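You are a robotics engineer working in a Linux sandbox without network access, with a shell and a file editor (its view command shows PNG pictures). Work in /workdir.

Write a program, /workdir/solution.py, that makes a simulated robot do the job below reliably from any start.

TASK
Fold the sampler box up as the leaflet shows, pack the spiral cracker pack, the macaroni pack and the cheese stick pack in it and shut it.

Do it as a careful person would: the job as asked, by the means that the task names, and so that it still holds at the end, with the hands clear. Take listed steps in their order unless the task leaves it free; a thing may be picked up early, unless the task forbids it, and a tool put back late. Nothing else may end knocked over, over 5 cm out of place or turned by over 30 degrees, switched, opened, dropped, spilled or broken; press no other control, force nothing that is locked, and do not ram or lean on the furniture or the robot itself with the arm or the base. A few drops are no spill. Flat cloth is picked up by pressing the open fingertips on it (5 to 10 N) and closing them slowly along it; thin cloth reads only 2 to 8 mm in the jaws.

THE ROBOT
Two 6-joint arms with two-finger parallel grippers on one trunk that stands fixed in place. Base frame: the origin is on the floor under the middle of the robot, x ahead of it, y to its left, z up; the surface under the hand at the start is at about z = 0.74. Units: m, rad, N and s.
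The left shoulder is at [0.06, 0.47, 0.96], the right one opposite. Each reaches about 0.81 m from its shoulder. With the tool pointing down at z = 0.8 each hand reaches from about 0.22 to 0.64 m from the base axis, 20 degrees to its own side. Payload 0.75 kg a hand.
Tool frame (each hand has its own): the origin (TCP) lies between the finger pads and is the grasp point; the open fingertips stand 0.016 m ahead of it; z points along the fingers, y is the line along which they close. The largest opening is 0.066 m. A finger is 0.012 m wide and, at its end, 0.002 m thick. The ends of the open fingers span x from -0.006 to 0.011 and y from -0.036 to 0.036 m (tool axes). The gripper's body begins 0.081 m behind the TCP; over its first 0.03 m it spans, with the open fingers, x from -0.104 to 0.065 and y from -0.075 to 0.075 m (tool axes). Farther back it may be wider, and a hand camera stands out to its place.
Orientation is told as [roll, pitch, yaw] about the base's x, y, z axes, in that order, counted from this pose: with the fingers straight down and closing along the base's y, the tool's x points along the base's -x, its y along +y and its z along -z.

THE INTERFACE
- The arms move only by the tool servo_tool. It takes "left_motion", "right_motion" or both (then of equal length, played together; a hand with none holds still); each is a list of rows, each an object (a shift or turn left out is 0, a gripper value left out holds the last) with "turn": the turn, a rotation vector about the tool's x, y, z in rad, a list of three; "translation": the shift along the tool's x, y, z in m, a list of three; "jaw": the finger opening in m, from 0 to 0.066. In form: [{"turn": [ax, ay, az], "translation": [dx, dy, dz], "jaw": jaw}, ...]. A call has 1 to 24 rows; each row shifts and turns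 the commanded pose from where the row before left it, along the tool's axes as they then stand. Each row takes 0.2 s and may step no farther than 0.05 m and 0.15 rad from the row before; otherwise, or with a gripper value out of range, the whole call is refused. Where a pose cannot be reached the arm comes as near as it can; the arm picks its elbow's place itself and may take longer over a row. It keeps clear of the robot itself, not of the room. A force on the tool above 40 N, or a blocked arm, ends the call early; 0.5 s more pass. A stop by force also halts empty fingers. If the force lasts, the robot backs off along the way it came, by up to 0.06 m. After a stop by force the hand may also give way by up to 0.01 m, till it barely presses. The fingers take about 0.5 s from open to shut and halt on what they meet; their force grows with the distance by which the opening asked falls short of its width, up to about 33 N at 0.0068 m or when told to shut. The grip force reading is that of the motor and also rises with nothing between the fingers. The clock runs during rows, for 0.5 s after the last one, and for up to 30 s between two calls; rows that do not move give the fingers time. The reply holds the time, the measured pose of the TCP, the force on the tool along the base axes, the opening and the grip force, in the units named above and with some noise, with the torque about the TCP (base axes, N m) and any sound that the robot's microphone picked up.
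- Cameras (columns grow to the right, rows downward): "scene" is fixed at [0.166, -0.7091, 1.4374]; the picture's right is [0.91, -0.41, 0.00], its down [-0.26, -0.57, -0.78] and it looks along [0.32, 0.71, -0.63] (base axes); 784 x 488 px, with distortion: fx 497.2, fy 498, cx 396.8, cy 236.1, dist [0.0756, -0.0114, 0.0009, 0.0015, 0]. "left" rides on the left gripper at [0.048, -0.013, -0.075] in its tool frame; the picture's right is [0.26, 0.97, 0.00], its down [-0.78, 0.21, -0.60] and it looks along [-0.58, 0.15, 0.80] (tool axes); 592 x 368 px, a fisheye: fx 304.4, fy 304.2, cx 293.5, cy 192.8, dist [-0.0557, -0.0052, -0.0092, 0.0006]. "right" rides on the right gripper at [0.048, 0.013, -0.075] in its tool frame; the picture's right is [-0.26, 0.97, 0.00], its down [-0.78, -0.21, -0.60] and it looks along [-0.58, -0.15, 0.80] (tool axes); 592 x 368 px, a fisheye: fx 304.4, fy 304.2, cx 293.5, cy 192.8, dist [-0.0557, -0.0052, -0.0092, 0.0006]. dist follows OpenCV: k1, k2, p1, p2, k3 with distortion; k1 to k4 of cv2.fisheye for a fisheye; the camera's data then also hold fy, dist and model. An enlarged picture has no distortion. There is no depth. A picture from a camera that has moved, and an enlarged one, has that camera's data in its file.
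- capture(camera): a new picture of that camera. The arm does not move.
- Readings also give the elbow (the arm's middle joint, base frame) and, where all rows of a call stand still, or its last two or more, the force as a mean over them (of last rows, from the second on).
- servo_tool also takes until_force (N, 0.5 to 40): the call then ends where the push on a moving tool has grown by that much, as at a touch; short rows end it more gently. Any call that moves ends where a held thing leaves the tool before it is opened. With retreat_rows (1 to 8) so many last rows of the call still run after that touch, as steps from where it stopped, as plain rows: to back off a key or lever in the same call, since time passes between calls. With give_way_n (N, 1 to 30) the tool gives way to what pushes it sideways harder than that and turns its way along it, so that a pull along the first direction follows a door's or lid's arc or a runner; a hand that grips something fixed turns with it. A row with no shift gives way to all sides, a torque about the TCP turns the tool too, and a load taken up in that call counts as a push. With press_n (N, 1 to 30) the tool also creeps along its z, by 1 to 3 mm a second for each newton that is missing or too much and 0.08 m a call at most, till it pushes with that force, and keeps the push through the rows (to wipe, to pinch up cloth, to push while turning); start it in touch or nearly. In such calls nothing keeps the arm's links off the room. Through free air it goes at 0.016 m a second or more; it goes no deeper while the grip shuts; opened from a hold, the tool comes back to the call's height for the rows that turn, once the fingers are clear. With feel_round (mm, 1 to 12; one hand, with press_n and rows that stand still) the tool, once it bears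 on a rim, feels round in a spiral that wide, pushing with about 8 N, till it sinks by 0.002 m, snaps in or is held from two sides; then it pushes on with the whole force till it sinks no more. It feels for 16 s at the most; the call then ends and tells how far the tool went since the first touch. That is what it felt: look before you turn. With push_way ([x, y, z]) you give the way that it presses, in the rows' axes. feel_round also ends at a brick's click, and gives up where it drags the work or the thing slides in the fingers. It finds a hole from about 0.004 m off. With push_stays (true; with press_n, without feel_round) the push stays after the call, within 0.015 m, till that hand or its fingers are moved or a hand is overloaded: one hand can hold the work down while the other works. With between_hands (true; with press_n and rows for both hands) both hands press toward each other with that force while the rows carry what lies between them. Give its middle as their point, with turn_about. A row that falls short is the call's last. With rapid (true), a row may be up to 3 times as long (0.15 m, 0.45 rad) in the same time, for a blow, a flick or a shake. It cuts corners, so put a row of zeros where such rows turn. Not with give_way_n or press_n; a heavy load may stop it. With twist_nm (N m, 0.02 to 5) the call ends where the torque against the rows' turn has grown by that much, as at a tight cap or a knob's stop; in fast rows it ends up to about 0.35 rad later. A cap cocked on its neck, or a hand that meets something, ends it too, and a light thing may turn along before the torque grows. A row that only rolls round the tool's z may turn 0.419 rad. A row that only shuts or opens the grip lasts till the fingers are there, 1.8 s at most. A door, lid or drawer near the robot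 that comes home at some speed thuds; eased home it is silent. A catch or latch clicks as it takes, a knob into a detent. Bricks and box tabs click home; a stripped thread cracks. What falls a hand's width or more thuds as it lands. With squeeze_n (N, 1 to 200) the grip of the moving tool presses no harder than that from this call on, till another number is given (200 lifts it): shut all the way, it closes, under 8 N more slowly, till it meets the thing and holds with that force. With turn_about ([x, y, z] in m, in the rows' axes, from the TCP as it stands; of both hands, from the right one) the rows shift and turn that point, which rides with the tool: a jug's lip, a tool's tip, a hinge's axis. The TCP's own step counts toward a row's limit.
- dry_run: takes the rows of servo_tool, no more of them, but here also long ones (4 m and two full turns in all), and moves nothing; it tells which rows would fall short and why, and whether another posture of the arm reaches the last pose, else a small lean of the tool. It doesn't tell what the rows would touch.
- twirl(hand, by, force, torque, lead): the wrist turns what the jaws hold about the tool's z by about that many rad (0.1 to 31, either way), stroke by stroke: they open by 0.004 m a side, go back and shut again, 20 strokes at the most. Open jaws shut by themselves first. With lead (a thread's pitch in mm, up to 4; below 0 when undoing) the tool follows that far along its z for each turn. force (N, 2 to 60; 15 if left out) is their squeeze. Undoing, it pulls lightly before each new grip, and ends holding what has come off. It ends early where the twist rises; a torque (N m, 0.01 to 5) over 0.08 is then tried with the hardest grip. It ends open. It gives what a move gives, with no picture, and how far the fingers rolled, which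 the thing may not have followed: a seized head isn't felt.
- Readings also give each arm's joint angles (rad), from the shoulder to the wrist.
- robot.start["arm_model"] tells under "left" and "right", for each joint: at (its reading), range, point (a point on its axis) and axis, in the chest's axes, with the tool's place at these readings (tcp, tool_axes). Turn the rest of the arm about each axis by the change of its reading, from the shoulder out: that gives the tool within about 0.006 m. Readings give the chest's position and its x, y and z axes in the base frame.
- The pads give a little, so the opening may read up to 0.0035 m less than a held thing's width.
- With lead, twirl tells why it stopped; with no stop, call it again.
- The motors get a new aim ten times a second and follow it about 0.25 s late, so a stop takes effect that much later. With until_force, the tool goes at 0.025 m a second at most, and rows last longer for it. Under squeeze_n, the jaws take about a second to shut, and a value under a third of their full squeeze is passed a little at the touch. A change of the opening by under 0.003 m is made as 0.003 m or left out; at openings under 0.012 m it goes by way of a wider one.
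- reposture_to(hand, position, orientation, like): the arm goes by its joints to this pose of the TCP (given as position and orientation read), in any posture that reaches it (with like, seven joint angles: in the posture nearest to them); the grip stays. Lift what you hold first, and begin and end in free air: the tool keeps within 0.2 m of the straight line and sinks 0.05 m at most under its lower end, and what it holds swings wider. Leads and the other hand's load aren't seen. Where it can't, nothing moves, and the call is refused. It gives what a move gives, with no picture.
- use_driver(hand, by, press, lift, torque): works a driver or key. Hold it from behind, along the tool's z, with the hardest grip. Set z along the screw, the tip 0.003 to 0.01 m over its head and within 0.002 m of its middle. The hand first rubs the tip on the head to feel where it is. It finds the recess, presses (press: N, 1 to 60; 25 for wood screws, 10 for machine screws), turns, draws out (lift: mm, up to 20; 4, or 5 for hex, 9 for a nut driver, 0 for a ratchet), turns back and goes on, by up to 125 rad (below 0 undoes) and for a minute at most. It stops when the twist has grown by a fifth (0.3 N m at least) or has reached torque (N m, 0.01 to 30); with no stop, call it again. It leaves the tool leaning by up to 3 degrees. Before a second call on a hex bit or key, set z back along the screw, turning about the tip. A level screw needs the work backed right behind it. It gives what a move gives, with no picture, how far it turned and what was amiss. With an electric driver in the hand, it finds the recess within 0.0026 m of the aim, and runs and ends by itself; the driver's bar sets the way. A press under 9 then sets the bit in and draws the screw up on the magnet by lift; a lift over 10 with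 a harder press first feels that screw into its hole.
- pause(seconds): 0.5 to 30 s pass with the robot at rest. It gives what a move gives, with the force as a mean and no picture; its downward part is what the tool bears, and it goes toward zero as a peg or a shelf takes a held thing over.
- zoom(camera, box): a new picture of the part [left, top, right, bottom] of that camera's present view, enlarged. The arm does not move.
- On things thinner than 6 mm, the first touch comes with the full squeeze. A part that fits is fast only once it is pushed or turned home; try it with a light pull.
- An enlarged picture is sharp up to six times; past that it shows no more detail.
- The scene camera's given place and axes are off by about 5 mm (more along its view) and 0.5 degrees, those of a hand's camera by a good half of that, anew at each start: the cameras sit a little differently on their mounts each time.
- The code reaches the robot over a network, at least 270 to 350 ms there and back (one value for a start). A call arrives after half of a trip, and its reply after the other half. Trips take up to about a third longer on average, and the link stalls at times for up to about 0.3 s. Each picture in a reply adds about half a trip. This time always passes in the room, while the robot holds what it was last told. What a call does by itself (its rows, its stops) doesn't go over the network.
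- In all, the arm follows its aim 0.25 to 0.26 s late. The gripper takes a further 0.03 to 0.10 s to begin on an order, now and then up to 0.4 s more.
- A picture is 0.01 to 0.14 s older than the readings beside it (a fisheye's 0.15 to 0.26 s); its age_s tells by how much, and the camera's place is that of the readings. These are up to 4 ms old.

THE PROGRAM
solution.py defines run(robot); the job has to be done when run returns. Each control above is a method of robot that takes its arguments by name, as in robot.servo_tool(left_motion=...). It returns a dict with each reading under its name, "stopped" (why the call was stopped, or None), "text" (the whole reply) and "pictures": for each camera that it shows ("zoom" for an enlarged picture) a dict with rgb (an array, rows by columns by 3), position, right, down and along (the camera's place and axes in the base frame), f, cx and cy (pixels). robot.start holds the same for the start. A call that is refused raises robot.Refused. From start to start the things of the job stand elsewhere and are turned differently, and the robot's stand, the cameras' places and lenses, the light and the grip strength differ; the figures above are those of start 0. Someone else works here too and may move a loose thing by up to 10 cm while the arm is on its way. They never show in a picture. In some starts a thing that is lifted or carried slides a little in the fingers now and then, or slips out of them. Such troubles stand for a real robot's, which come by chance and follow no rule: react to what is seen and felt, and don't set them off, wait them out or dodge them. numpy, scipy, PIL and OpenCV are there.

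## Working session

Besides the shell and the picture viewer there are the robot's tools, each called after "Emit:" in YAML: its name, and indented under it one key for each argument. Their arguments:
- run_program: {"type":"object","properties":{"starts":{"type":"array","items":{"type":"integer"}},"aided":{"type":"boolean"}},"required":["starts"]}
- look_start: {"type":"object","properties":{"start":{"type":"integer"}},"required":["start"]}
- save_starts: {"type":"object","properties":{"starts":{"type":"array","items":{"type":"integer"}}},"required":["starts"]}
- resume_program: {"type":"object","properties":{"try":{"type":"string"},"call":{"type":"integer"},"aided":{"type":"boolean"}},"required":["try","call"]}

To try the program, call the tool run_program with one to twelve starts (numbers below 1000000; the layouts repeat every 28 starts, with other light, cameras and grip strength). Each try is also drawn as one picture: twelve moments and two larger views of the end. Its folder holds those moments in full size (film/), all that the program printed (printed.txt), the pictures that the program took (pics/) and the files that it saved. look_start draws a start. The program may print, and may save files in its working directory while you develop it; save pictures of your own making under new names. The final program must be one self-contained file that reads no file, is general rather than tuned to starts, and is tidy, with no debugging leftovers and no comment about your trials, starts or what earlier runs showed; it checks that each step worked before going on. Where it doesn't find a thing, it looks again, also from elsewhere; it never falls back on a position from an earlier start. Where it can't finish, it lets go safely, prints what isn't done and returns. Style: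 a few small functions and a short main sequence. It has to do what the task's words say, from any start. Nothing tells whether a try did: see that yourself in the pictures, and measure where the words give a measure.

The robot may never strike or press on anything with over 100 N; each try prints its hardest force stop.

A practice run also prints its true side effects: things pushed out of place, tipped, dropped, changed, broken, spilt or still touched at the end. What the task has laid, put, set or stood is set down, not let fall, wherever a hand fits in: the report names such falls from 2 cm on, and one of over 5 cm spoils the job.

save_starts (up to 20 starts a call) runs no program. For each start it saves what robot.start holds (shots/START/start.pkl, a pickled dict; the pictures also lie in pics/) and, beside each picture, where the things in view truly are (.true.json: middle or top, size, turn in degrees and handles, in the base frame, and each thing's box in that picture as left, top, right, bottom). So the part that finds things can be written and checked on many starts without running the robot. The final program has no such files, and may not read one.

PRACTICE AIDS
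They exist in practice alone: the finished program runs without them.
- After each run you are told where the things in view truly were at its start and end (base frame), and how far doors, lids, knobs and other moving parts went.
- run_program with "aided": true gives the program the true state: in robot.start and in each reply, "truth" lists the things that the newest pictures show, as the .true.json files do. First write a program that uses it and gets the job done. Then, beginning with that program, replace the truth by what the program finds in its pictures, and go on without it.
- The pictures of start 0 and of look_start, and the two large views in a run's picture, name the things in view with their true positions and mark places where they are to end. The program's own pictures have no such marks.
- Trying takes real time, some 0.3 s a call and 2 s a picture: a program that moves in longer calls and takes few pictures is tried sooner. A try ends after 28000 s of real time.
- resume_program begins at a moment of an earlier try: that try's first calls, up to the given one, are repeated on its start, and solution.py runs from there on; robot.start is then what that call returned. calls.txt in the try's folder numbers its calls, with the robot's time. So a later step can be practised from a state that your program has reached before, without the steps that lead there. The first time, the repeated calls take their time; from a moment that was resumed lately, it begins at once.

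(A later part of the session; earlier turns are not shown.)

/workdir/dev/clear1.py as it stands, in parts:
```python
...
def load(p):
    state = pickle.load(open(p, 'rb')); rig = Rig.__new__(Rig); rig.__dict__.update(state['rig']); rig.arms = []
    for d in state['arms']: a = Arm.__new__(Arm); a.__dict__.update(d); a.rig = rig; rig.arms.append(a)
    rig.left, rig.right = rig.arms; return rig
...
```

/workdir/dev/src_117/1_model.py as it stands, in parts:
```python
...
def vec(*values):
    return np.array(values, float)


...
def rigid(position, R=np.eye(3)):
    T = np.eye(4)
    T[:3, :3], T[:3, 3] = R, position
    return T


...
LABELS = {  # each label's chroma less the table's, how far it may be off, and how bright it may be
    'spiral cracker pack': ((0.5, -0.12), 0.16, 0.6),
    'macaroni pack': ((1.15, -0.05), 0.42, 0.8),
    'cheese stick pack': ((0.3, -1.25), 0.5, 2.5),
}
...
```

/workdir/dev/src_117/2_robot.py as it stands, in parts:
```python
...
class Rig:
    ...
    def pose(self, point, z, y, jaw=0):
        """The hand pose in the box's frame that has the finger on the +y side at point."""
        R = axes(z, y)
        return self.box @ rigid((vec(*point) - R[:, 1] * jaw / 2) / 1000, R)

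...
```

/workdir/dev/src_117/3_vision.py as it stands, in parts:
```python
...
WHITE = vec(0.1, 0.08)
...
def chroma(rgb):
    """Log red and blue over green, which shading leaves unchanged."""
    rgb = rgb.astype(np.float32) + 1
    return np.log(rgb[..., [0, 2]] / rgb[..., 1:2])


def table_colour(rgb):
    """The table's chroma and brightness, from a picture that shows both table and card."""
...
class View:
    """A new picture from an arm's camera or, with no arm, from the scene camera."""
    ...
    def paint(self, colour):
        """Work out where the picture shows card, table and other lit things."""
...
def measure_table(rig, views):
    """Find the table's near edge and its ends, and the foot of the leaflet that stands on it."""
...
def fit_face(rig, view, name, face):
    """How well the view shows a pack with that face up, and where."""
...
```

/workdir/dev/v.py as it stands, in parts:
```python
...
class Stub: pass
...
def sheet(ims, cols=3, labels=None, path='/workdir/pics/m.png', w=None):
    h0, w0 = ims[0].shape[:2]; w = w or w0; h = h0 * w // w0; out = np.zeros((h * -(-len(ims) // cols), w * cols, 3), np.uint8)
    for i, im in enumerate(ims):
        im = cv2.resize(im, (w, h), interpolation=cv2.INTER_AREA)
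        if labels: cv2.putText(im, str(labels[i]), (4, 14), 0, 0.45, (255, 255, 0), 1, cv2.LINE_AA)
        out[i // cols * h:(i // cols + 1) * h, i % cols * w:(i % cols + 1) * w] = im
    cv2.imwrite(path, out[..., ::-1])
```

```bash
cd /workdir; grep -n "^def \|^class " src/3_vision.py; sed -n '/^def fit_pack/,$p' src/3_vision.py; sed -n '/^class View/,/^def /p' src/3_vision.py; sed -n 139,150p solution.py; ls runs/118_start281/pics | head -60 | tr '\n' ' '
```

```text
8:def chroma(rgb):
14:def table_colour(rgb):
27:def sample(image, pixels):
33:def shrunk(mask, pixels):
38:class View:
167:def jacobian(function, x, step=1e-5):
172:def robust_fit(misses, x, prior, reach, noise):
183:def best_stretch(scores, length):
188:def measure_table(rig, views):
202:def rough_place(views, place, angles, reach, turns):
219:def fit_camera(rig, view, reaches, spread=(0.02, 0.1)):
238:def adjust(rig, fits):
259:def search_angles(views, place, angles, doubts):
279:def point_motions(place, angles, points, owners):
289:def fit_outline(views, place, angles, names, prior):
318:def contradiction(views, place, angles):
329:def fit_from(rig, views, place, spread):
340:def fit_box(rig, views, guesses, spread):
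353:def face_templates(face, size):
366:def fit_face(rig, view, name, face):
388:def fit_pack(rig, view, name):
def fit_pack(rig, view, name):
    """The pose of a pack, by the band round it, or None if the view does not show it."""
    score, place = max(fit_face(rig, view, name, face) for face in (FACES if name in rig.dropped else ['label']))
    return lying(place) if score > 0.53 else None


class View:
    """A new picture from an arm's camera or, with no arm, from the scene camera."""

    def __init__(self, rig, arm=None):
        name = arm.name if arm else 'scene'
        self.lens = rig.robot.capture(camera=name)['pictures'][name]
        self.arm, self.rgb = arm, self.lens['rgb']
        self.given = rigid(self.lens['position'], np.transpose([self.lens[k] for k in ('right', 'down', 'along')]))
        if arm:
            self.q, self.mount = arm.q, inv(arm.reading) @ self.given
        self.pose = self.camera(arm.errors if arm else np.zeros(6))
        self.blank_out(rig)
        self.paint(rig.colours[name] if name in rig.colours else table_colour(self.rgb))

    def blank_out(self, rig):
        """Mask what could pass for card or for table: a pack in the hand, the table's rim, the leaflet's drawings."""
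        keep, self.trust = np.ones_like(self.rgb), np.ones(self.rgb.shape[:2], np.float32)
        if self.arm and self.arm.load is not None:
            outline = cv2.convexHull(np.int32(self.project(apply(self.arm.tip(), self.arm.load))))
            keep = shrunk(cv2.fillConvexPoly(keep, outline, (0, 0, 0)), 8)
        if rig.colours:
            cv2.fillPoly(keep, [self.strip(rig.edge - 0.007, rig.edge + 0.006, rig.ends)], (0, 0, 0))
            self.trust = cv2.fillPoly(0.15 * self.trust, [self.strip(rig.edge - 0.1, rig.leaflet[0], rig.ends)], 1)
        self.rgb = self.rgb * keep

    def strip(self, near, far, ends):
        """The outline in the picture of the table's plane between two values of x."""
        corners = vec((near, ends[0], TABLE), (near, ends[1], TABLE), (far, ends[1], TABLE), (far, ends[0], TABLE))
        outline = np.linspace(corners, np.roll(corners, -1, 0), 130, axis=1).reshape(-1, 3)
        return np.int32(np.round(self.project(outline)))

    def camera(self, errors):
        if self.arm is None:
            return nudge(self.given, errors)
        return self.arm.forward(self.q, errors)[0] @ nudge(self.mount, errors[12:])

    def paint(self, colour):
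        """Work out where the picture shows card, table and other lit things."""
        smooth, green = cv2.blur(self.rgb, (3, 3)), self.rgb[..., 1].astype(np.float32)
        tint, share = chroma(smooth) - colour[:2], CARD / (CARD @ CARD)
        along, across = tint @ share, np.abs(tint @ unit(vec(-CARD[1], CARD[0])))
        self.colour, self.tint, self.bright = colour, tint, smooth[..., 1] / colour[2]
        self.card = ((np.abs(along - 1.15) < 0.5) & (across < 0.1) & (self.bright > 0.25)).astype(np.float32)
        self.table = ((np.abs(along) < 0.3) & (across < 0.08) & (self.bright > 0.35)).astype(np.float32)
        self.white = (norm(tint - WHITE, axis=2) < 0.15) & (self.bright > 0.8)
        count, parts = cv2.connectedComponents(np.uint8(shrunk(np.maximum(self.table, self.white), 1)))
        open_table = np.bincount(parts[shrunk(self.table, 4) > 0], minlength=count) > 200
        self.backdrop = shrunk(np.float32(open_table[parts]), -1)  # the table and the leaflet, but no label or logo
        self.votes = self.card * self.trust - self.backdrop
        self.green = cv2.GaussianBlur(green, (0, 0), 0.7)
        self.brown = cv2.GaussianBlur(((chroma(self.rgb) - colour[:2]) @ share * green).astype(np.float32), (0, 0), 0.7)

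    def project(self, points, pose=None):
        pose, k = self.pose if pose is None else pose, self.lens['dist']
        x, y, z = np.moveaxis(apply(inv(pose), points), -1, 0)
        r = np.hypot(x, y) + 1e-12
        if self.lens['model'] == 'fisheye':
            angle = np.minimum(np.arctan2(r, z), 1.4)
            scale = angle * np.polyval([k[3], k[2], k[1], k[0], 1], angle ** 2) / r
            x, y = x * scale, y * scale
        else:
            x, y = x / np.maximum(z, r / 2), y / np.maximum(z, r / 2)
            r2 = x * x + y * y
            scale = np.polyval([k[4], k[1], k[0], 1], r2)
            x, y = (x * scale + 2 * k[2] * x * y + k[3] * (r2 + 2 * x * x),
                    y * scale + 2 * k[3] * x * y + k[2] * (r2 + 2 * y * y))
        return np.stack([self.lens['f'] * x + self.lens['cx'], self.lens['fy'] * y + self.lens['cy']], -1)

    def millimetre(self, points):
        """How many pixels a millimetre takes up at each of these points."""
        return self.lens['f'] * 0.001 / norm(points - self.pose[:3, 3], axis=1, keepdims=True)

    def at(self, image, points):
        return sample(image, self.project(points))

    def shadow(self, place, angles, names):
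        """Where the picture would show these panels."""
        mask = np.zeros(self.green.shape, np.uint8)
        for name in names:
            for face in (0, 3):
                pixels = self.project(apply(panel_pose(place, angles, name), RIMS[name][0] + face * Z))
                cv2.fillPoly(mask, [np.round(pixels * 16).astype(np.int32)], 1, shift=4)
        return mask.astype(np.float32)

    def contour(self, place, angles, names):
        """Those points of these panels' rims that have no card behind them, with their tangents and panels."""
        behind, points, tangents, owners = self.shadow(place, angles, PANELS), [], [], []
        for name in names:
            T, (flat, normals, clear) = panel_pose(place, angles, name), RIMS[name]
            eye = apply(inv(T), self.pose[:3, 3])
            cut_shows = ((eye - flat) * normals).sum(1, keepdims=True) > 0
            P = apply(T, flat + Z * (1.5 + np.sign(eye[2] - 1.5) * (1.5 - 2 * cut_shows)))
            N = normals @ T[:3, :3].T * 1000
            along = np.cross(T[:3, 2] * 1000, N)
            pixels, outward, _ = self.edge_frames(P, along, N)
            free = sum(sample(behind, pixels + outward * (2 + self.millimetre(P) * d)) for d in (1.2, 3, 6)) == 0
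            keep = clear & free & ((pixels > 12) & (pixels + 12 < self.green.shape[::-1])).all(1)
            points += list(P[keep])
            tangents += list(np.c_[along, N][keep])
            owners += [name] * keep.sum()
        return np.reshape(points, (-1, 3)), np.reshape(tangents, (-1, 6)), np.array(owners)

    def edge_frames(self, points, tangents, normals):
        """Edge points in the picture, with unit vectors across (outward) and along the edge."""
        pixels = self.project(points)
        along = self.project(points + tangents * 1e-3) - pixels
        along /= norm(along, axis=1)[:, None] + 1e-9
        across = along[:, ::-1] * (1, -1)
        outward = self.project(points + normals * 1e-3) - pixels
        return pixels, across * np.sign((across * outward).sum(1))[:, None], along

    def edges(self, points, directions, reach):
        """Where card ends near each point: the pixels, their outward normals, and which were found."""
        pixels, outward, along = self.edge_frames(points, directions[:, :3], directions[:, 3:])
        offsets = np.arange(-reach - 8, reach + 8.1, 0.5)
        lines = pixels[:, None] + outward[:, None] * offsets[:, None]
        brown = sum(sample(self.brown, lines + along[:, None] * k) for k in (-1, 0, 1)) / 3
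        green = sample(self.green, lines)
        share, i = brown / np.maximum(green, 30), np.arange(16, len(offsets) - 16)
        card = (np.abs(share[:, i - 6] - 1.05) < 0.4) & (np.abs(share[:, i - 12] - 1.05) < 0.4) & (green[:, i - 8] > 35)
        table = (share[:, i + 12] < 0.45) & (np.maximum(green[:, i + 12], green[:, i + 16]) > 0.62 * green[:, i - 8])
        drop = brown[:, i - 2] - brown[:, i + 2]
        score = drop * (card & table) * (1 - 0.3 * np.abs(offsets[i]) / reach)
        n, best = np.arange(len(points)), np.clip(score.argmax(1), 1, len(i) - 2)
        before, peak, after = (drop[n, best + k] for k in (-1, 0, 1))
        offset = offsets[i][best] + 0.5 * np.clip((before - after) / (2 * (before - 2 * peak + after) - 1e-6), -1, 1)
        return pixels + outward * offset[:, None], outward, score[n, best] > 0.2 * green[n, i[best] - 8] + 1


def jacobian(function, x, step=1e-5):
WORK_Y = 0.034  # where both hands reach every crease
PACK_V = -9
LABELS = {  # each label's chroma less the table's, how far it may be off, and how bright it may be
    'spiral cracker pack': ((0.5, -0.12), 0.16, 0.6),
    'macaroni pack': ((1.15, -0.05), 0.42, 0.8),
    'cheese stick pack': ((0.3, -1.25), 0.5, 2.5),
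}
FACES = {'label': (38, 28), 'side': (28, 38), 'bottom': (38, 28)}  # a pack's width and height with that face up
PACK_POINTS = grid(np.linspace(-19, 19, 3), np.linspace(-52, 52, 7), [0, 28]).reshape(-1, 3) / 1000


def chain(name):
000_left.json 000_left.png 000_right.json 000_right.png 000_scene.json 000_scene.png 001_scene.json 001_scene.png 002_left.json 002_left.png 003_right.json 003_right.png 006_scene.json 006_scene.png 009_left.json 009_left.png 011_left.json 011_left.png 014_left.json 014_left.png 018_left.json 018_left.png 021_left.json 021_left.png 024_left.json 024_left.png 028_left.json 028_left.png 031_left.json 031_left.png 035_right.json 035_right.png 038_right.json 038_right.png 041_right.json 041_right.png 045_right.json 045_right.png 049_right.json 049_right.png 052_right.json 052_right.png 056_right.json 056_right.png 059_right.json 059_right.png 061_left.json 061_left.png 063_right.json 063_right.png 065_left.json 065_left.png 069_right.json 069_right.png 073_left.json 073_left.png 077_right.json 077_right.png 080_left.json 080_left.png 
```

```bash
cd /workdir; sed -n '8,36p;353,392p' src/3_vision.py; cat dev/v.py; python3 - <<'E'
import cv2,numpy as np
d='/workdir/runs/118_start281/pics/'
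ims=[cv2.imread(d+n+'.png') for n in ('065_left','073_left','080_left','061_left')]
cv2.imwrite('/workdir/pics/m281.png',np.vstack([np.hstack(ims[:2]),np.hstack(ims[2:])]))
E
```

```text
def chroma(rgb):
    """Log red and blue over green, which shading leaves unchanged."""
    rgb = rgb.astype(np.float32) + 1
    return np.log(rgb[..., [0, 2]] / rgb[..., 1:2])


def table_colour(rgb):
    """The table's chroma and brightness, from a picture that shows both table and card."""
    rgb = cv2.blur(rgb, (5, 5))
    rgb = rgb[(rgb[..., 1] > 70) & (rgb.max(2) < 245)]
    tints = chroma(rgb)
    counts, reds, blues = np.histogram2d(*tints.T, bins=100, range=[[-0.4, 0.6], [-0.8, 0.2]])
    counts = cv2.GaussianBlur(counts, (0, 0), 1.5)
    pairs = counts[:-27, 17:] * np.sqrt(counts[27:, :-17])
    i, j = np.unravel_index(pairs.argmax(), pairs.shape)
    distance = norm(tints - vec(reds[i], blues[j + 17]) - 0.005, axis=1)
    return np.median(np.c_[tints, rgb[:, 1]][distance < max(0.04, distance.min() + 0.01)], 0)


def sample(image, pixels):
    flat = pixels.reshape(-1, 2).astype(np.float32)
    rows = np.resize(flat, (len(flat) // 1000 + 1, 1000, 2))
    return cv2.remap(image, rows, None, cv2.INTER_LINEAR).ravel()[:len(flat)].reshape(pixels.shape[:-1])


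def shrunk(mask, pixels):
    """A mask shrunk or, for a negative number, grown by that many pixels."""
    return (cv2.erode if pixels > 0 else cv2.dilate)(mask, np.ones((2 * abs(pixels) + 1,) * 2, np.uint8))

def face_templates(face, size):
    """Templates, in cells of that many millimetres, for a pack's band, the white patch on it and its two ends."""
    u, v = np.abs(np.arange(-24, 25, size))[:, None], np.arange(-51, 52, size)
    block = lambda width, length, middle=0: (u < width / 2) & (np.abs(v - middle) < length / 2)
    share = lambda mask: mask.astype(np.float32) / mask.sum()
    width = FACES[face][0]
    band, patch, near = block(width, 48), block(33, 17, 12.5), block(width, 66)
    ends = share(block(width, 105) & ~band)
    if face != 'label':
        return 0.78 * (share(band) - share(block(width + 12, 62) & ~band)), None, ends
    return share(band & ~patch) - share(patch | near & ~band) / 2, share(patch) - share(near & ~patch) / 2, ends


def fit_face(rig, view, name, face):
    """How well the view shows a pack with that face up, and where."""
    colour, slack, brightest = LABELS[name]
    band = (norm(view.tint - colour, axis=2) < slack) & (0.12 < view.bright) & (view.bright < brightest)
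    masks = np.float32([band, view.white > view.table * (view.bright < 1.15), (norm(view.tint, axis=2) > 0.8) & ~band])
    eye, height = view.pose[:3, 3], FACES[face][1] / 1000
    place = (*eye[:2], 0)
    for size, reach, turns in ((3, 300, np.arange(0, 360, 10)), (1, 60, np.arange(-9, 10, 1.5))):
        cells, best = grid(*[np.arange(-reach, reach + 1, size) / 1000] * 2, [0])[:, :, 0], []
        templates = face_templates(face, size)
        for yaw in place[2] + radians(turns):
            points = apply(lying((*place[:2], yaw), height), cells)
            pixels = view.project(points)
            match = lambda k: cv2.filter2D(sample(masks[k], pixels), -1, templates[k], borderType=0).clip(0)
            steep = norm(points - eye, axis=2) < max(0.14, 1.6 * (eye[2] - TABLE - height))
            on_table = (np.abs(points[..., :2] - (rig.edge + 0.22, np.mean(rig.ends))) < (0.2, 0.605)).all(-1)
            score = (np.sqrt(match(0) * match(1 if face == 'label' else 0)) - 3 * match(2)) * (steep & on_table)
            best.append((score.max(), *points.reshape(-1, 3)[score.argmax(), :2], yaw))
        score, *place = max(best)
    return score, place


def fit_pack(rig, view, name):
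    """The pose of a pack, by the band round it, or None if the view does not show it."""
    score, place = max(fit_face(rig, view, name, face) for face in (FACES if name in rig.dropped else ['label']))
    return lying(place) if score > 0.53 else None

"""offline views: load(run) -> list of View objects with .rec"""
import glob, pickle, os, numpy as np, cv2
import sys as _s; _s.path.insert(0,'/workdir/dev'); import devsrc; src = devsrc.text()
exec(compile(src, 'src', 'exec'), globals())
np.set_printoptions(precision=2, suppress=True, linewidth=200)
SHORT = {'far side':'F','near side':'N','far front ear':'Ff','near front ear':'Nf','far back ear':'Fb','near back ear':'Nb','front wall':'front','wall top':'top','inner wall':'inner','back wall':'back','lid':'lid','far wing':'Fw','near wing':'Nw','flap':'flap'}
class Stub: pass
def records(run):
    d = sorted(glob.glob(f'/workdir/runs/{run}*'))[0]; R = pickle.load(open(d + '/views.pkl', 'rb'))
    fs = sorted((f for f in glob.glob(d + '/pics/*.png')), key=lambda f: int(os.path.basename(f).split('_')[0]))
    first = int(os.path.basename(fs[0]).split('_')[0]); fs = [f for f in fs if int(os.path.basename(f).split('_')[0]) != first or not os.path.basename(f).startswith('000')]
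    fs = fs[len(fs) - len(R):]
    for i, (r, f) in enumerate(zip(R, fs)):
        assert (r['arm'] or 'scene') in f, (run, i, f)
        r['file'], r['run'], r['i'] = f, os.path.basename(d), i
    known = {}
    for r in R:
        now = {n: r['truth'][n]['now'] for n in SHORT if n in r['truth']}
        r['t_now'] = now; r['t_angles'] = {**r['angles'], **now}
    return R
def make(r):
    v = View.__new__(View); v.rec = r; v.lens = dict(r['lens']); v.rgb = cv2.imread(r['file'])[..., ::-1].copy(); v.pose = r['pose']; v.arm = None
    g = Stub(); g.colours = r['step'] != 'find the blank'; g.edge, g.ends, g.leaflet = r['room']; v.blank_out(g); v.arm = r['arm']
    v.paint(r['colour']); return v
def rig_for(r):
    g = Stub(); g.place = r['place'].copy(); g.angles = dict(r['angles']); g.doubts = dict(r.get('doubts', {})); g.packs = dict(r['packs']); g.dropped = set(); g.edge, g.ends, g.leaflet = r['room']; return g
def t_pack(r, name):
    t = r['truth'].get(name)
    return None if t is None or r['gauge'] is None else r['gauge'] @ lying((*t['centre'][:2], radians(t['yaw'])), t['foot_top_z'][0] - TABLE)
def draw(v, place=None, angles=None, colour=(0, 0, 255), im=None, k=1):
    im = cv2.resize(v.rgb, None, fx=k, fy=k, interpolation=cv2.INTER_CUBIC) if im is None else im
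    if place is not None:
        for name in PANELS:
            p = (v.project(apply(panel_pose(place, angles, name), RIMS[name][0] + 1.5 * Z)) + 0.5) * k - 0.5
            cv2.polylines(im, [np.round(p * 16).astype(np.int32)], True, colour, 1, cv2.LINE_AA, 4)
    return im
def sheet(ims, cols=3, labels=None, path='/workdir/pics/m.png', w=None):
    h0, w0 = ims[0].shape[:2]; w = w or w0; h = h0 * w // w0; out = np.zeros((h * -(-len(ims) // cols), w * cols, 3), np.uint8)
    for i, im in enumerate(ims):
        im = cv2.resize(im, (w, h), interpolation=cv2.INTER_AREA)
        if labels: cv2.putText(im, str(labels[i]), (4, 14), 0, 0.45, (255, 255, 0), 1, cv2.LINE_AA)
        out[i // cols * h:(i // cols + 1) * h, i % cols * w:(i % cols + 1) * w] = im
    cv2.imwrite(path, out[..., ::-1])
```

View /workdir/pics/m281.png

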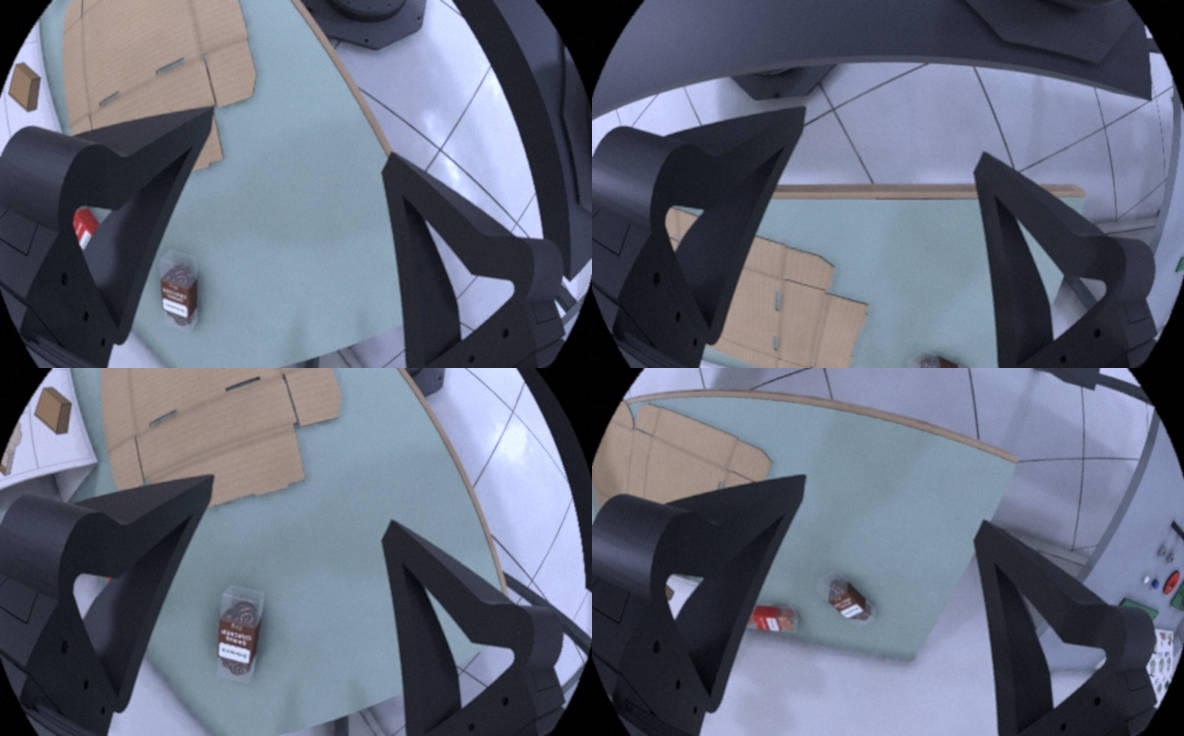

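```bash
cd /workdir; grep -n "^WHITE\|^CARD" src/*.py; cat > /tmp/a.py <<'E'
import sys; sys.path.insert(0,'dev')
from v import *
d='/workdir/runs/118_start281/pics/'
cols=[table_colour(cv2.imread(d+f'{n:03d}_left.png')[...,::-1]) for n in (9,11,14,18,21,24,28,31,61)]
print(np.array(cols)); col=np.median(cols,0)
rgb=cv2.imread(d+'080_left.png')[...,::-1].copy()
sm=cv2.blur(rgb,(3,3)); tint=chroma(sm)-col[:2]; br=sm[...,1]/col[2]
for name,(x,y) in dict(table=(300,250),white=(228,281),white2=(240,291),brown=(250,258),brown2=(226,270),brown3=(248,275),leaflet=(70,70),card=(200,60)).items():
    print(name,sm[y,x],tint[y,x],round(br[y,x],2))
colour,slack,brightest=LABELS['spiral cracker pack']
band=(norm(tint-colour,axis=2)<slack)&(0.12<br)&(br<brightest)
white=(norm(tint-WHITE,axis=2)<0.15)&(br>0.8)
c=lambda a: cv2.resize(a[205:325,190:290],None,fx=4,fy=4,interpolation=cv2.INTER_NEAREST)
g=lambda m: np.uint8(np.dstack([m]*3)*255)
cv2.imwrite('pics/m281.png',np.hstack([c(rgb)[...,::-1],c(g(band)),c(g(white))]))
E
python3 /tmp/a.py
```

```text
src/3_vision.py:3:CARD = vec(0.27, -0.17)  # the card's chroma less the table's
src/3_vision.py:4:WHITE = vec(0.1, 0.08)
[[ -0.15   0.1  156.  ]
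 [ -0.15   0.09 139.  ]
 [ -0.15   0.1  157.  ]
 [ -0.15   0.11 159.  ]
 [ -0.15   0.1  156.  ]
 [ -0.15   0.11 153.  ]
 [ -0.15   0.1  157.  ]
 [ -0.15   0.1  137.  ]
 [ -0.16   0.1  146.  ]]
table [127 150 167] [-0.01  0.  ] 0.96
white [182 195 225] [0.08 0.04] 1.25
white2 [203 214 249] [0.1  0.05] 1.37
brown [97 82 91] [0.32 0.  ] 0.53
brown2 [132 117 129] [ 0.27 -0.01] 0.75
brown3 [86 60 62] [ 0.51 -0.07] 0.38
leaflet [194 199 237] [0.13 0.07] 1.28
card [155 139 130] [ 0.26 -0.17] 0.89
```

View /workdir/pics/m281.png

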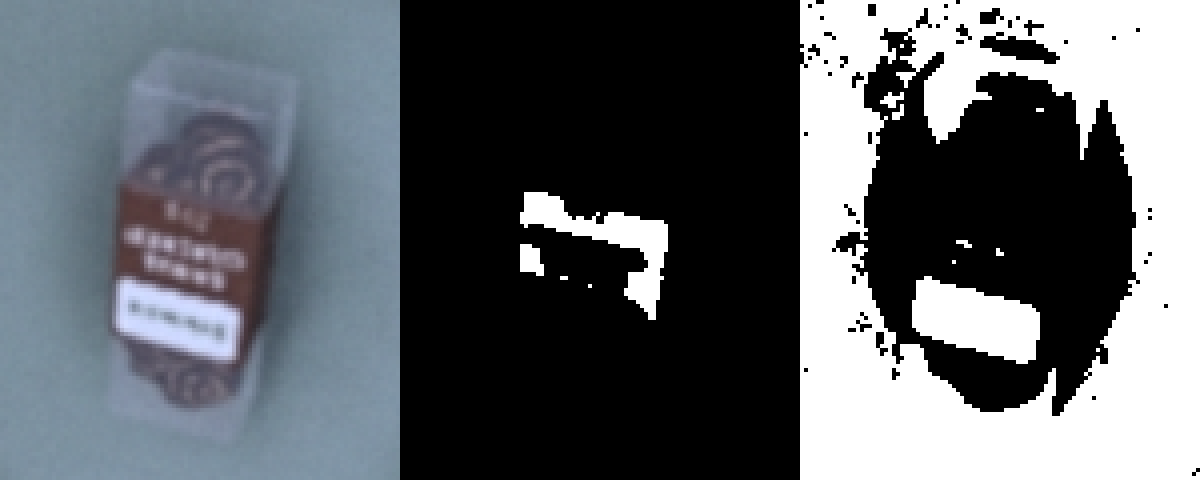

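```bash
cd /workdir; ls dev | tr '\n' ' '; echo; grep -l "fit_face\|fit_pack" dev/*.py | grep -v solution_; ls runs/*/views.pkl | sed 's/runs\///; s/_start.*//' | sort | uniq -c | tr '\n' ' '
```

```text
L.py b.sh clear1.py col.py core.py devsrc.py e1.py e2.py e3.py ends.py extra_slide.py extra_slip.py extra_tabs.py extra_tabs.py.txt extra_tip.py fa.sh fake.py fake2.py final.sh g.sh hooks.py l.sh lasts.py leaf.py lib0.py lib1.py m.py m.sh mk.sh pk.sh reach.py rect.py smoke.py solution_077.py solution_117.py src_062 src_064 src_073 src_076 src_079 src_084 src_093 src_102 src_117 steps.py steps_054.py sub.py t1.py t10.py t11.py t12.py t13.py t14.py t15.py t16.py t17.py t18.py t19.py t2.py t20.py t21.py t22.py t23.py t24.py t25.py t26.py t27.py t28.py t29.py t3.py t30.py t31.py t32.py t33.py t34.py t35.py t36.py t37.py t38.py t39.py t4.py t40.py t41.py t42.py t43.py t44.py t45.py t46.py t47.py t48.py t49.py t5.py t50.py t51.py t52.py t6.py t7.py t8.py t9.py tabseq.py tb.sh tk.sh v.py 
dev/fake2.py
dev/hooks.py
dev/t19.py
dev/t30.py
dev/t31.py
dev/t32.py
dev/t47.py
dev/t48.py
dev/t49.py
dev/t50.py
dev/t51.py
      2 056       1 057       1 058       1 059       1 060       1 061       4 062       8 063       6 064       1 065       1 066       1 067       3 068       1 069       1 070       1 071       1 072       1 073       8 074      12 075      12 076      12 078       1 079       1 080      12 081       1 083      12 084       1 085       1 086       1 087       1 088       1 089       1 090       1 091       1 092      12 093       1 094       1 095       1 096       1 097       1 098       1 099       1 100       1 101      12 102       1 103       1 104       1 105       1 106       1 107       1 108       1 109       1 110       1 111       1 112       1 113       1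 114       1 115      12 116 
```

```bash
cd /workdir; cat dev/t51.py; cat dev/t49.py; cat dev/devsrc.py; grep -n "fit_pack" -B2 -A14 dev/hooks.py | head -60
```

```text
import sys; sys.path.insert(0,'/workdir/dev')
from v import *
for run in sorted(glob.glob('/workdir/runs/093*')+glob.glob('/workdir/runs/084*')):
  for r in records(os.path.basename(run)):
    if 'still_there' not in r['who']: continue
    eye=r['pose'][:3,3]
    for name in LABELS:
        T=t_pack(r,name)
        if T is None or r['truth'][name]['tilt']>10: continue
        c=apply(T,0.028*Z); d=norm(c-eye); ratio=d/(eye[2]-c[2])
        if d<0.13 and ratio>1.35:
            v=make(r); g=rig_for(r); s,p=fit_face(g,v,name,'label')
            print(run[-3:],r['n'],name[:5],round(s,2),np.round((vec(*p[:2])-T[:2,3])*1000,1),round((np.degrees(gap(lying(p),T)[5])+90)%180-90,1),'ratio',round(ratio,2),'d',round(d,3))
import sys; sys.path.insert(0,'/workdir/dev')
from v import *
for run,n,name in (('084_start232',462,1),('081_start226',505,1),('084_start239',590,1),('081_start222',55,0),('081_start230',73,0),('084_start239',None,0)):
    name=list(LABELS)[name]
    for r in records(run):
        if (r['n']==n or n is None and 45<r['n']<90) and r['arm']:
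            v=make(r); g=rig_for(r); T=t_pack(r,name)
            if n is None and (T is None or norm(T[:2,3]-v.pose[:2,3])>0.2): continue
            s,p=max(fit_face(g,v,name,f) for f in (('side','bottom') if n else ('label',)))
            print(run,r['n'],name[:5],round(s,2),np.round(p,3),None if T is None else T[:2,3],v.pose[:3,3],r['file'][-16:])
# the source with the DEBUG taps that the dev tools read
import glob
def text():
    s = ''.join(open(f).read() for f in sorted(glob.glob('/workdir/src/[0-9]_*.py')))
    for a, b in (("    return matches * (0.12 - wrong)", "    DEBUG.append((matches, wrong, place, angles, doubts))\n"),
                 ("    fits = [fit_from(rig", "    DEBUG.clear()\n"),
                 ("    return lying(place) if score >", "    DEBUG[:] = score, lying(place)\n")):
        assert s.count(a) == 1, a
        s = s.replace(a, b + a)
    return s + '\nDEBUG = []\n'
if __name__ == '__main__': print(text())
41-def s_angles(a): return ' '.join(f'{SHORT[n]}={a[n]:.0f}' for n in SHORT if n in a and abs(a[n]) >= 1)
42-def s_place(p): return '-' if p is None else f'({p[0]*1000:.0f},{p[1]*1000:.0f},{np.degrees(p[2]):.1f})'
43:def caller(n=2, skip=('note', 'call', 'go', 'play', 'persist', 'run', '_play', '_play2', '_fit_box', '_fit_pack', '_init', '__init__', '<dictcomp>', '<listcomp>', 'require', 'plan')):
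44-    f = _sys._getframe(1); names = []
45-    while f and len(names) < n:
46-        if f.f_code.co_name not in skip: names.append(f.f_code.co_name + (':%d' % f.f_lineno if not names else ''))
47-        f = f.f_back
48-    return '<'.join(names)
49-def s_arm(arm):
50-    if arm.rig.place is None: return ''
51-    B = inv(arm.rig.box); p = (B @ arm.tip())[:3, 3] * 1000; e = p - (B @ arm.tip(arm.aim))[:3, 3] * 1000
52-    return f"{arm.name[0]}[{p[0]:.0f} {p[1]:.0f} {p[2]:.0f}] e[{e[0]:.0f} {e[1]:.0f} {e[2]:.0f}] F[{' '.join('%.0f' % f for f in B[:3, :3] @ arm.force)}] w{arm.width:.1f} g{arm.grip:.0f}"
53:play_, fit_box_, fit_pack_, init_, pause_ = Rig.play, fit_box, fit_pack, View.__init__, Rig.pause
54-def _play(rig, plans, **kw):
55-    try: play_(rig, plans, **kw)
56-    finally:
57-        heard = D['text'].split('heard')[1][:30].replace('\n', ' ') if 'heard' in D['text'] else ''
58-        log(D['n'], caller(), *map(s_arm, plans), '|', s_angles(t_angles()), s_place(t_place()), heard, f='moves.txt')
59-        if 'left the tool' in D['text'] or 'thud' in heard: log('  !', D['n'], caller(), D['text'][:120].replace('\n', ' '), heard)
60-def _init(view, rig, arm=None):
61-    init_(view, rig, arm); view.n = D['n']
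62-    D['views'].append(dict(n=D['n'], step=D['step'], who=caller(3), arm=arm and arm.name, lens={k: v for k, v in view.lens.items() if k != 'rgb'}, q=arm and view.q, mount=arm and view.mount, pose=view.pose, colour=view.colour,
63-        place=rig.place, angles=dict(rig.angles), doubts=dict(rig.doubts), packs=dict(rig.packs), truth={n: D['truth'][n] for n in D['now']}, t_place=t_place(), gauge=D['gauge'],
64-        qs=[a.q for a in rig.arms], widths=[a.width for a in rig.arms], room=(rig.edge, rig.ends, rig.leaflet)))
65-def _fit_box(rig, views, guesses, spread):
66-    before, loose = rig.place, [n for n in CREASES if rig.doubts[n] > 4]; expected = dict(rig.angles); doubt = fit_box_(rig, views, guesses, spread); tp, ta = t_place(), t_angles(); ok = doubt is not None
67-    v = views[-1]; f = v.pose[:3, 3] + v.pose[:3, 2] * (v.pose[2, 3] - TABLE) / max(0.5, -v.pose[2, 2])
--
77-        return doubt if ok else 0.001
78-    return doubt
79:def _fit_pack(rig, view, name):
80:    got, true = fit_pack_(rig, view, name), t_pack(name)
81-    if true is not None and got is not None:
82-        e = gap(got, true); log('  pack', D['n'], name[:6], caller(1), 'err', np.round(e[:3] * 1000, 1), round((np.degrees(e[5]) + 90) % 180 - 90, 1), f'{DEBUG[0]:.2f}', f='log.txt' if norm(e[:2]) > 0.008 else 'moves.txt')
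83-    if true is not None and rig.place is not None and norm(true[:2, 3] - rig.place[:2]) < 0.12:
84-        T = inv(rig.box) @ true; log('  in box', name[:6], np.round(T[:3, 3] * 1000), round(np.degrees(np.arctan2(T[1, 0], T[0, 0]))), 'tilt', D['truth'][name].get('tilt'), 'seen' if got is not None else 'UNSEEN', f='moves.txt')
85-    return true if CONF.get('aid_pack') else got
86:Rig.play, fit_box, fit_pack, View.__init__ = _play, _fit_box, _fit_pack, _init
87-def _save(rig, number):
88-    state = dict(rig={k: v for k, v in rig.__dict__.items() if k not in ('robot', 'left', 'right', 'arms')}, arms=[{k: v for k, v in a.__dict__.items() if k != 'rig'} for a in rig.arms],
89-                 D={k: D[k] for k in ('n', 'gauge')}, number=number)
90-    _pickle.dump(state, open(f'step{number:02d}.pkl', 'wb')); _pickle.dump(D['views'], open('views.pkl', 'wb'))
91-def _load(robot, path):
92-    qs = np.array([np.array(robot.start[f'{n}_joint angles'])[JOINTS] for n in ('left', 'right')])
93-    state = min((_pickle.load(open(p, 'rb')) for p in path.split(':')), key=lambda s: norm(qs - [a['q'] for a in s['arms']])); rig = Rig.__new__(Rig); rig.__dict__.update(state['rig']); rig.robot = robot; rig.arms = []
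94-    for d in state['arms']: a = Arm.__new__(Arm); a.__dict__.update(d); a.rig = rig; rig.arms.append(a)
95-    rig.__dict__.setdefault('clicks', 0); rig.__dict__.setdefault('packed', set()); rig.__dict__.setdefault('dropped', set())
96-    if not hasattr(rig, 'doubts'): rig.angles.pop('base'); rig.doubts = {n: 1.5 * (abs(rig.angles[n]) > 0.5) for n in CREASES}
97-    for a in rig.arms:
98-        if a.limits.shape != (2, 6): a.limits = (a.limits + (0.05, -0.05)).T; a.limits[0, 2] = 0.3
99-    rig.left, rig.right = rig.arms; D.update(state['D']); return rig, state['number']
100-def _traced(step):
```

```bash
cd /workdir; cat > dev/t53.py <<'E'
# score variants of the band mask on stored views: python3 dev/t53.py PART NAME_INDEX
import sys,json; sys.path.insert(0,'/workdir/dev')
from v import *
cv2.setNumThreads(1)
def variant(v,k):
    w=Stub(); w.__dict__.update(v.__dict__); w.project=v.project
    if k:
        plain=cv2.blur(cv2.morphologyEx(v.rgb,cv2.MORPH_OPEN,np.ones((k,k),np.uint8)),(3,3))
        w.tint=chroma(plain)-v.colour[:2]; w.bright0=v.bright; w.bright=plain[...,1]/v.colour[2]
        w.table=v.table*(v.bright<1.15)
    return w
def clean_view(f,col):
    v=View.__new__(View); v.lens=json.load(open(f[:-3]+'json')); v.rgb=cv2.imread(f)[...,::-1].copy(); v.arm=None
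    v.pose=rigid(v.lens['position'],np.transpose([v.lens[k] for k in ('right','down','along')])); v.trust=np.ones(v.rgb.shape[:2],np.float32); v.paint(col); return v
if __name__=='__main__':
    g=Stub(); g.edge,g.ends=0.305,(-0.6,0.6)
    for f in sorted(glob.glob('/workdir/runs/118_start281/pics/*left.png'))[11:21]:
        v=clean_view(f,vec(-0.15,0.1,156))
        print(f[-12:],v.pose[:3,3],*[(round(s,2),np.round(p[:2],3)) for k in (0,3,5,7) for s,p in [fit_face(g,variant(v,k),'spiral cracker pack','label')]])
E
time python3 dev/t53.py
```

```text
065_left.png [0.33 0.35 1.01] (np.float32(0.6), array([0.58, 0.43])) (np.float32(0.59), array([0.58, 0.43])) (np.float32(0.63), array([0.58, 0.43])) (np.float32(0.66), array([0.58, 0.43]))
073_left.png [0.2  0.36 1.02] (np.float32(0.0), array([0.35, 0.52])) (np.float32(0.0), array([0.35, 0.51])) (np.float32(0.0), array([0.35, 0.52])) (np.float32(0.0), array([0.35, 0.52]))
080_left.png [0.43 0.35 1.02] (np.float32(0.56), array([0.58, 0.43])) (np.float32(0.57), array([0.58, 0.43])) (np.float32(0.59), array([0.58, 0.43])) (np.float32(0.65), array([0.58, 0.43]))
088_left.png [0.34 0.12 1.01] (np.float32(0.0), array([0.84, 0.16])) (np.float32(0.0), array([0.84, 0.16])) (np.float32(0.0), array([0.84, 0.16])) (np.float32(0.0), array([0.84, 0.16]))
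096_left.png [0.2  0.12 1.02] (np.float32(0.0), array([0.71, 0.16])) (np.float32(0.0), array([0.71, 0.16])) (np.float32(0.0), array([0.71, 0.16])) (np.float32(0.0), array([0.71, 0.16]))
104_left.png [0.43 0.12 1.02] (np.float32(0.0), array([0.94, 0.16])) (np.float32(0.0), array([0.94, 0.16])) (np.float32(0.0), array([0.94, 0.16])) (np.float32(0.0), array([0.94, 0.16]))
111_left.png [0.34 0.55 1.02] (np.float32(0.0), array([0.84, 0.59])) (np.float32(0.0), array([0.84, 0.59])) (np.float32(0.0), array([0.84, 0.59])) (np.float32(0.0), array([0.84, 0.59]))
118_left.png [0.2  0.55 1.02] (np.float32(0.0), array([0.7 , 0.59])) (np.float32(0.0), array([0.7 , 0.59])) (np.float32(0.0), array([0.7 , 0.59])) (np.float32(0.0), array([0.7 , 0.59]))
125_left.png [0.43 0.55 1.01] (np.float32(0.57), array([0.57, 0.44])) (np.float32(0.58), array([0.57, 0.44])) (np.float32(0.6), array([0.57, 0.44])) (np.float32(0.64), array([0.57, 0.44]))
136_left.png [0.44 0.21 1.01] (np.float32(0.0), array([0.95, 0.24])) (np.float32(0.0), array([0.95, 0.24])) (np.float32(0.0), array([0.95, 0.24])) (np.float32(0.0), array([0.95, 0.24]))
real	0m15.705s
user	0m15.785s
sys	0m0.100s
```

```bash
cd /workdir; sed -n '183,258p' src/3_vision.py; grep -l "measure_table" dev/t*.py; grep -h "gauge" runs/{075,076,078,081,084,093,102,116}_*/log.txt | sed 's/.*edge/edge/' | awk '{print $2}' | sort -n | tr '\n' ' '
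```

```text
def best_stretch(scores, length):
    """Where the stretch of that length begins whose scores have the greatest sum."""
    return np.convolve(scores, np.ones(length), 'valid').argmax()


def measure_table(rig, views):
    """Find the table's near edge and its ends, and the foot of the leaflet that stands on it."""
    xs, ys = np.arange(0.1, 0.95, 0.002), np.arange(-0.8, 0.8, 0.004)
    cells = grid(xs, ys, [TABLE])[:, :, 0]
    table = sum(view.at(view.table, cells) for view in views)
    near = best_stretch(np.minimum(table.sum(1), 40), 220)
    end = best_stretch(np.minimum(table[near:near + 220], 2).sum(0), 325)
    bare = np.minimum(table[near + 150:near + 200, end + 40:end + 285], 1)
    right = best_stretch(-bare[30:].sum(0), 104)
    foot = np.convolve(bare[:, right:right + 104].sum(1), np.repeat([-1, 1], 6), 'valid').argmax() + 4
    rig.edge, rig.ends = xs[near], ys[[end, end + 324]]
    rig.leaflet = xs[near + 150 + foot], *ys[end + 40 + right + np.array([0, 104])]


def rough_place(views, place, angles, reach, turns):
    """The place, within reach of a given one and at one of these turns, at which the box best covers the card."""
    size, eye, best = 0.004, views[0].pose[:3, 3], []
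    steps = np.arange(-int(reach / size) - 95, int(reach / size) + 96) * size
    cells = grid(place[0] + steps, place[1] + steps, [TABLE + 0.003])[:, :, 0]
    votes = sum(view.at(view.votes, cells) for view in views)
    for yaw in place[2] + radians(turns):
        shape = np.zeros((191, 191), np.float32)
        for name in PANELS:
            rays = apply(panel_pose((*place[:2], yaw), angles, name), RIMS[name][0]) - eye
            outline = (eye + rays * (TABLE - eye[2]) / np.minimum(rays[:, 2:], -0.03))[:, :2] - place[:2]
            cv2.fillPoly(shape, [np.round((outline[:, ::-1] / size + 95) * 16).astype(np.int32)], 1, shift=4)
        match = cv2.matchTemplate(votes, 2 * shape - shrunk(shape, -8), cv2.TM_CCORR)
        best.append((match.max(), *cells[95:-95, 95:-95].reshape(-1, 3)[match.argmax(), :2], yaw))
    return vec(*max(best)[1:])


def fit_camera(rig, view, reaches, spread=(0.02, 0.1)):
    """The camera's pose in the flat blank's frame, as its outline gives it, and that pose's weight; or None."""
    for reach in reaches:
        points, directions, _ = view.contour(rig.place, rig.angles, PANELS)
        if len(points) < 25:
            return None
        pixels, outward, found = view.edges(points, directions, reach)
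        if found.sum() < 25:
            return None
        misses = lambda x: ((view.project(points, nudge(view.pose, x)) - pixels) * outward).sum(1)[found]
        step, information, left = robust_fit(misses, np.zeros(6), np.repeat(spread, 3), reach / 5, 0.4)
        view.pose = nudge(view.pose, step)
    if (np.abs(left) < 0.8).sum() < max(25, 0.6 * len(left)):
        return None
    R = np.kron(np.eye(2), rig.box[:3, :3])
    scatter = inv(information / 3 + np.diag(np.repeat(spread, 3) ** -2) / 100) + np.diag(np.repeat([4e-8, 1e-6], 3))
    return inv(rig.box) @ view.pose, R.T @ inv(scatter) @ R


def adjust(rig, fits):
    """Find the arms' errors and the blank's place that best explain the fitted camera poses; return the misfits."""
    slots = {rig.left: np.arange(18), rig.right: np.arange(18, 36), None: np.arange(36, 42)}
    prior = np.diag(np.r_[ERROR_SPREAD, ERROR_SPREAD, [0.007] * 6, [1e3] * 3] ** -2)
    x, misfits = np.r_[rig.left.errors, rig.right.errors, np.zeros(6), rig.place], {}
    for turn in range(6):
        H, gradient = prior.copy(), prior @ x
        for view, (pose, weight) in fits.items():
            used = np.r_[slots[view.arm], 42:45]
            miss, J = jacobian(lambda y: gap(inv(lying(y[-3:])) @ view.camera(y[:-3]), pose), x[used], 1e-6)
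            misfits[view] = miss @ weight @ miss
            weight = weight / (1 + misfits[view] / (20 * 10 ** max(0, 3 - turn)))
            H[np.ix_(used, used)] += J.T @ weight @ J
            gradient[used] += J.T @ weight @ miss
        x = x - np.linalg.solve(H, gradient)
    rig.left.errors, rig.right.errors, rig.place = x[:18], x[18:36], x[42:]
    for view in fits:
        view.pose = view.camera(x[slots[view.arm]])
    return misfits


dev/t22.py
dev/t35.py
dev/t37.py
dev/t38.py
dev/t40.py
0.194 0.2 0.206 0.206 0.206 0.206 0.206 0.208 0.208 0.21 0.21 0.21 0.212 0.212 0.212 0.214 0.214 0.214 0.214 0.218 0.218 0.218 0.218 0.218 0.252 0.252 0.252 0.252 0.254 0.254 0.254 0.254 0.254 0.256 0.256 0.256 0.256 0.258 0.258 0.258 0.258 0.258 0.258 0.258 0.258 0.26 0.26 0.26 0.26 0.26 0.26 0.26 0.26 0.26 0.26 0.262 0.262 0.302 0.304 0.304 0.304 0.306 0.306 0.306 0.306 0.306 0.306 0.306 0.306 0.306 0.308 0.308 0.308 0.308 0.308 0.308 0.31 0.31 0.31 0.31 0.31 0.31 0.31 0.31 0.31 0.312 0.312 0.312 0.312 0.312 0.314 0.314 0.316 0.316 0.316 0.32 0.352 0.354 0.356 0.358 0.358 0.362 0.362 
```

```bash
cd /workdir; cat > /tmp/a.py <<'E'
import sys; sys.path.insert(0,'dev')
from t53 import *
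d='/workdir/runs/118_start281/pics/'
fs=[f for f in sorted(glob.glob(d+'*.png')) if 8<int(os.path.basename(f)[:3])<64]
vs=[clean_view(f,table_colour(cv2.imread(f)[...,::-1])) for f in fs]
for f,v in zip(fs,vs): print(f[-13:],v.colour)
g=Stub(); measure_table(g,vs); print(g.edge,g.ends,g.leaflet)
ims=[np.where(v.table[...,None]>0,np.uint8(v.rgb*0.5+(0,120,0)),v.rgb) for v in vs]
sheet(ims,cols=4,labels=[f[-13:] for f in fs],w=320,path='pics/m281.png')
E
python3 /tmp/a.py
```

```text
/009_left.png [ -0.15   0.1  156.  ]
/011_left.png [ -0.15   0.09 139.  ]
/014_left.png [ -0.15   0.1  157.  ]
/018_left.png [ -0.15   0.11 159.  ]
/021_left.png [ -0.15   0.1  156.  ]
/024_left.png [ -0.15   0.11 153.  ]
/028_left.png [ -0.15   0.1  157.  ]
/031_left.png [ -0.15   0.1  137.  ]
035_right.png [ -0.1   -0.14 199.  ]
038_right.png [ -0.1   -0.14 175.  ]
041_right.png [ -0.1   -0.14 197.  ]
045_right.png [ -0.1   -0.14 170.  ]
049_right.png [ -0.1   -0.14 182.  ]
052_right.png [ -0.1   -0.14 203.  ]
056_right.png [ -0.1   -0.14 181.  ]
059_right.png [ -0.1   -0.14 209.  ]
/061_left.png [ -0.16   0.1  146.  ]
063_right.png [ -0.09  -0.14 211.  ]
0.15000000000000005 [-0.66  0.64] (np.float64(0.4680000000000003), np.float64(-0.10799999999999943), np.float64(0.30800000000000094))
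```

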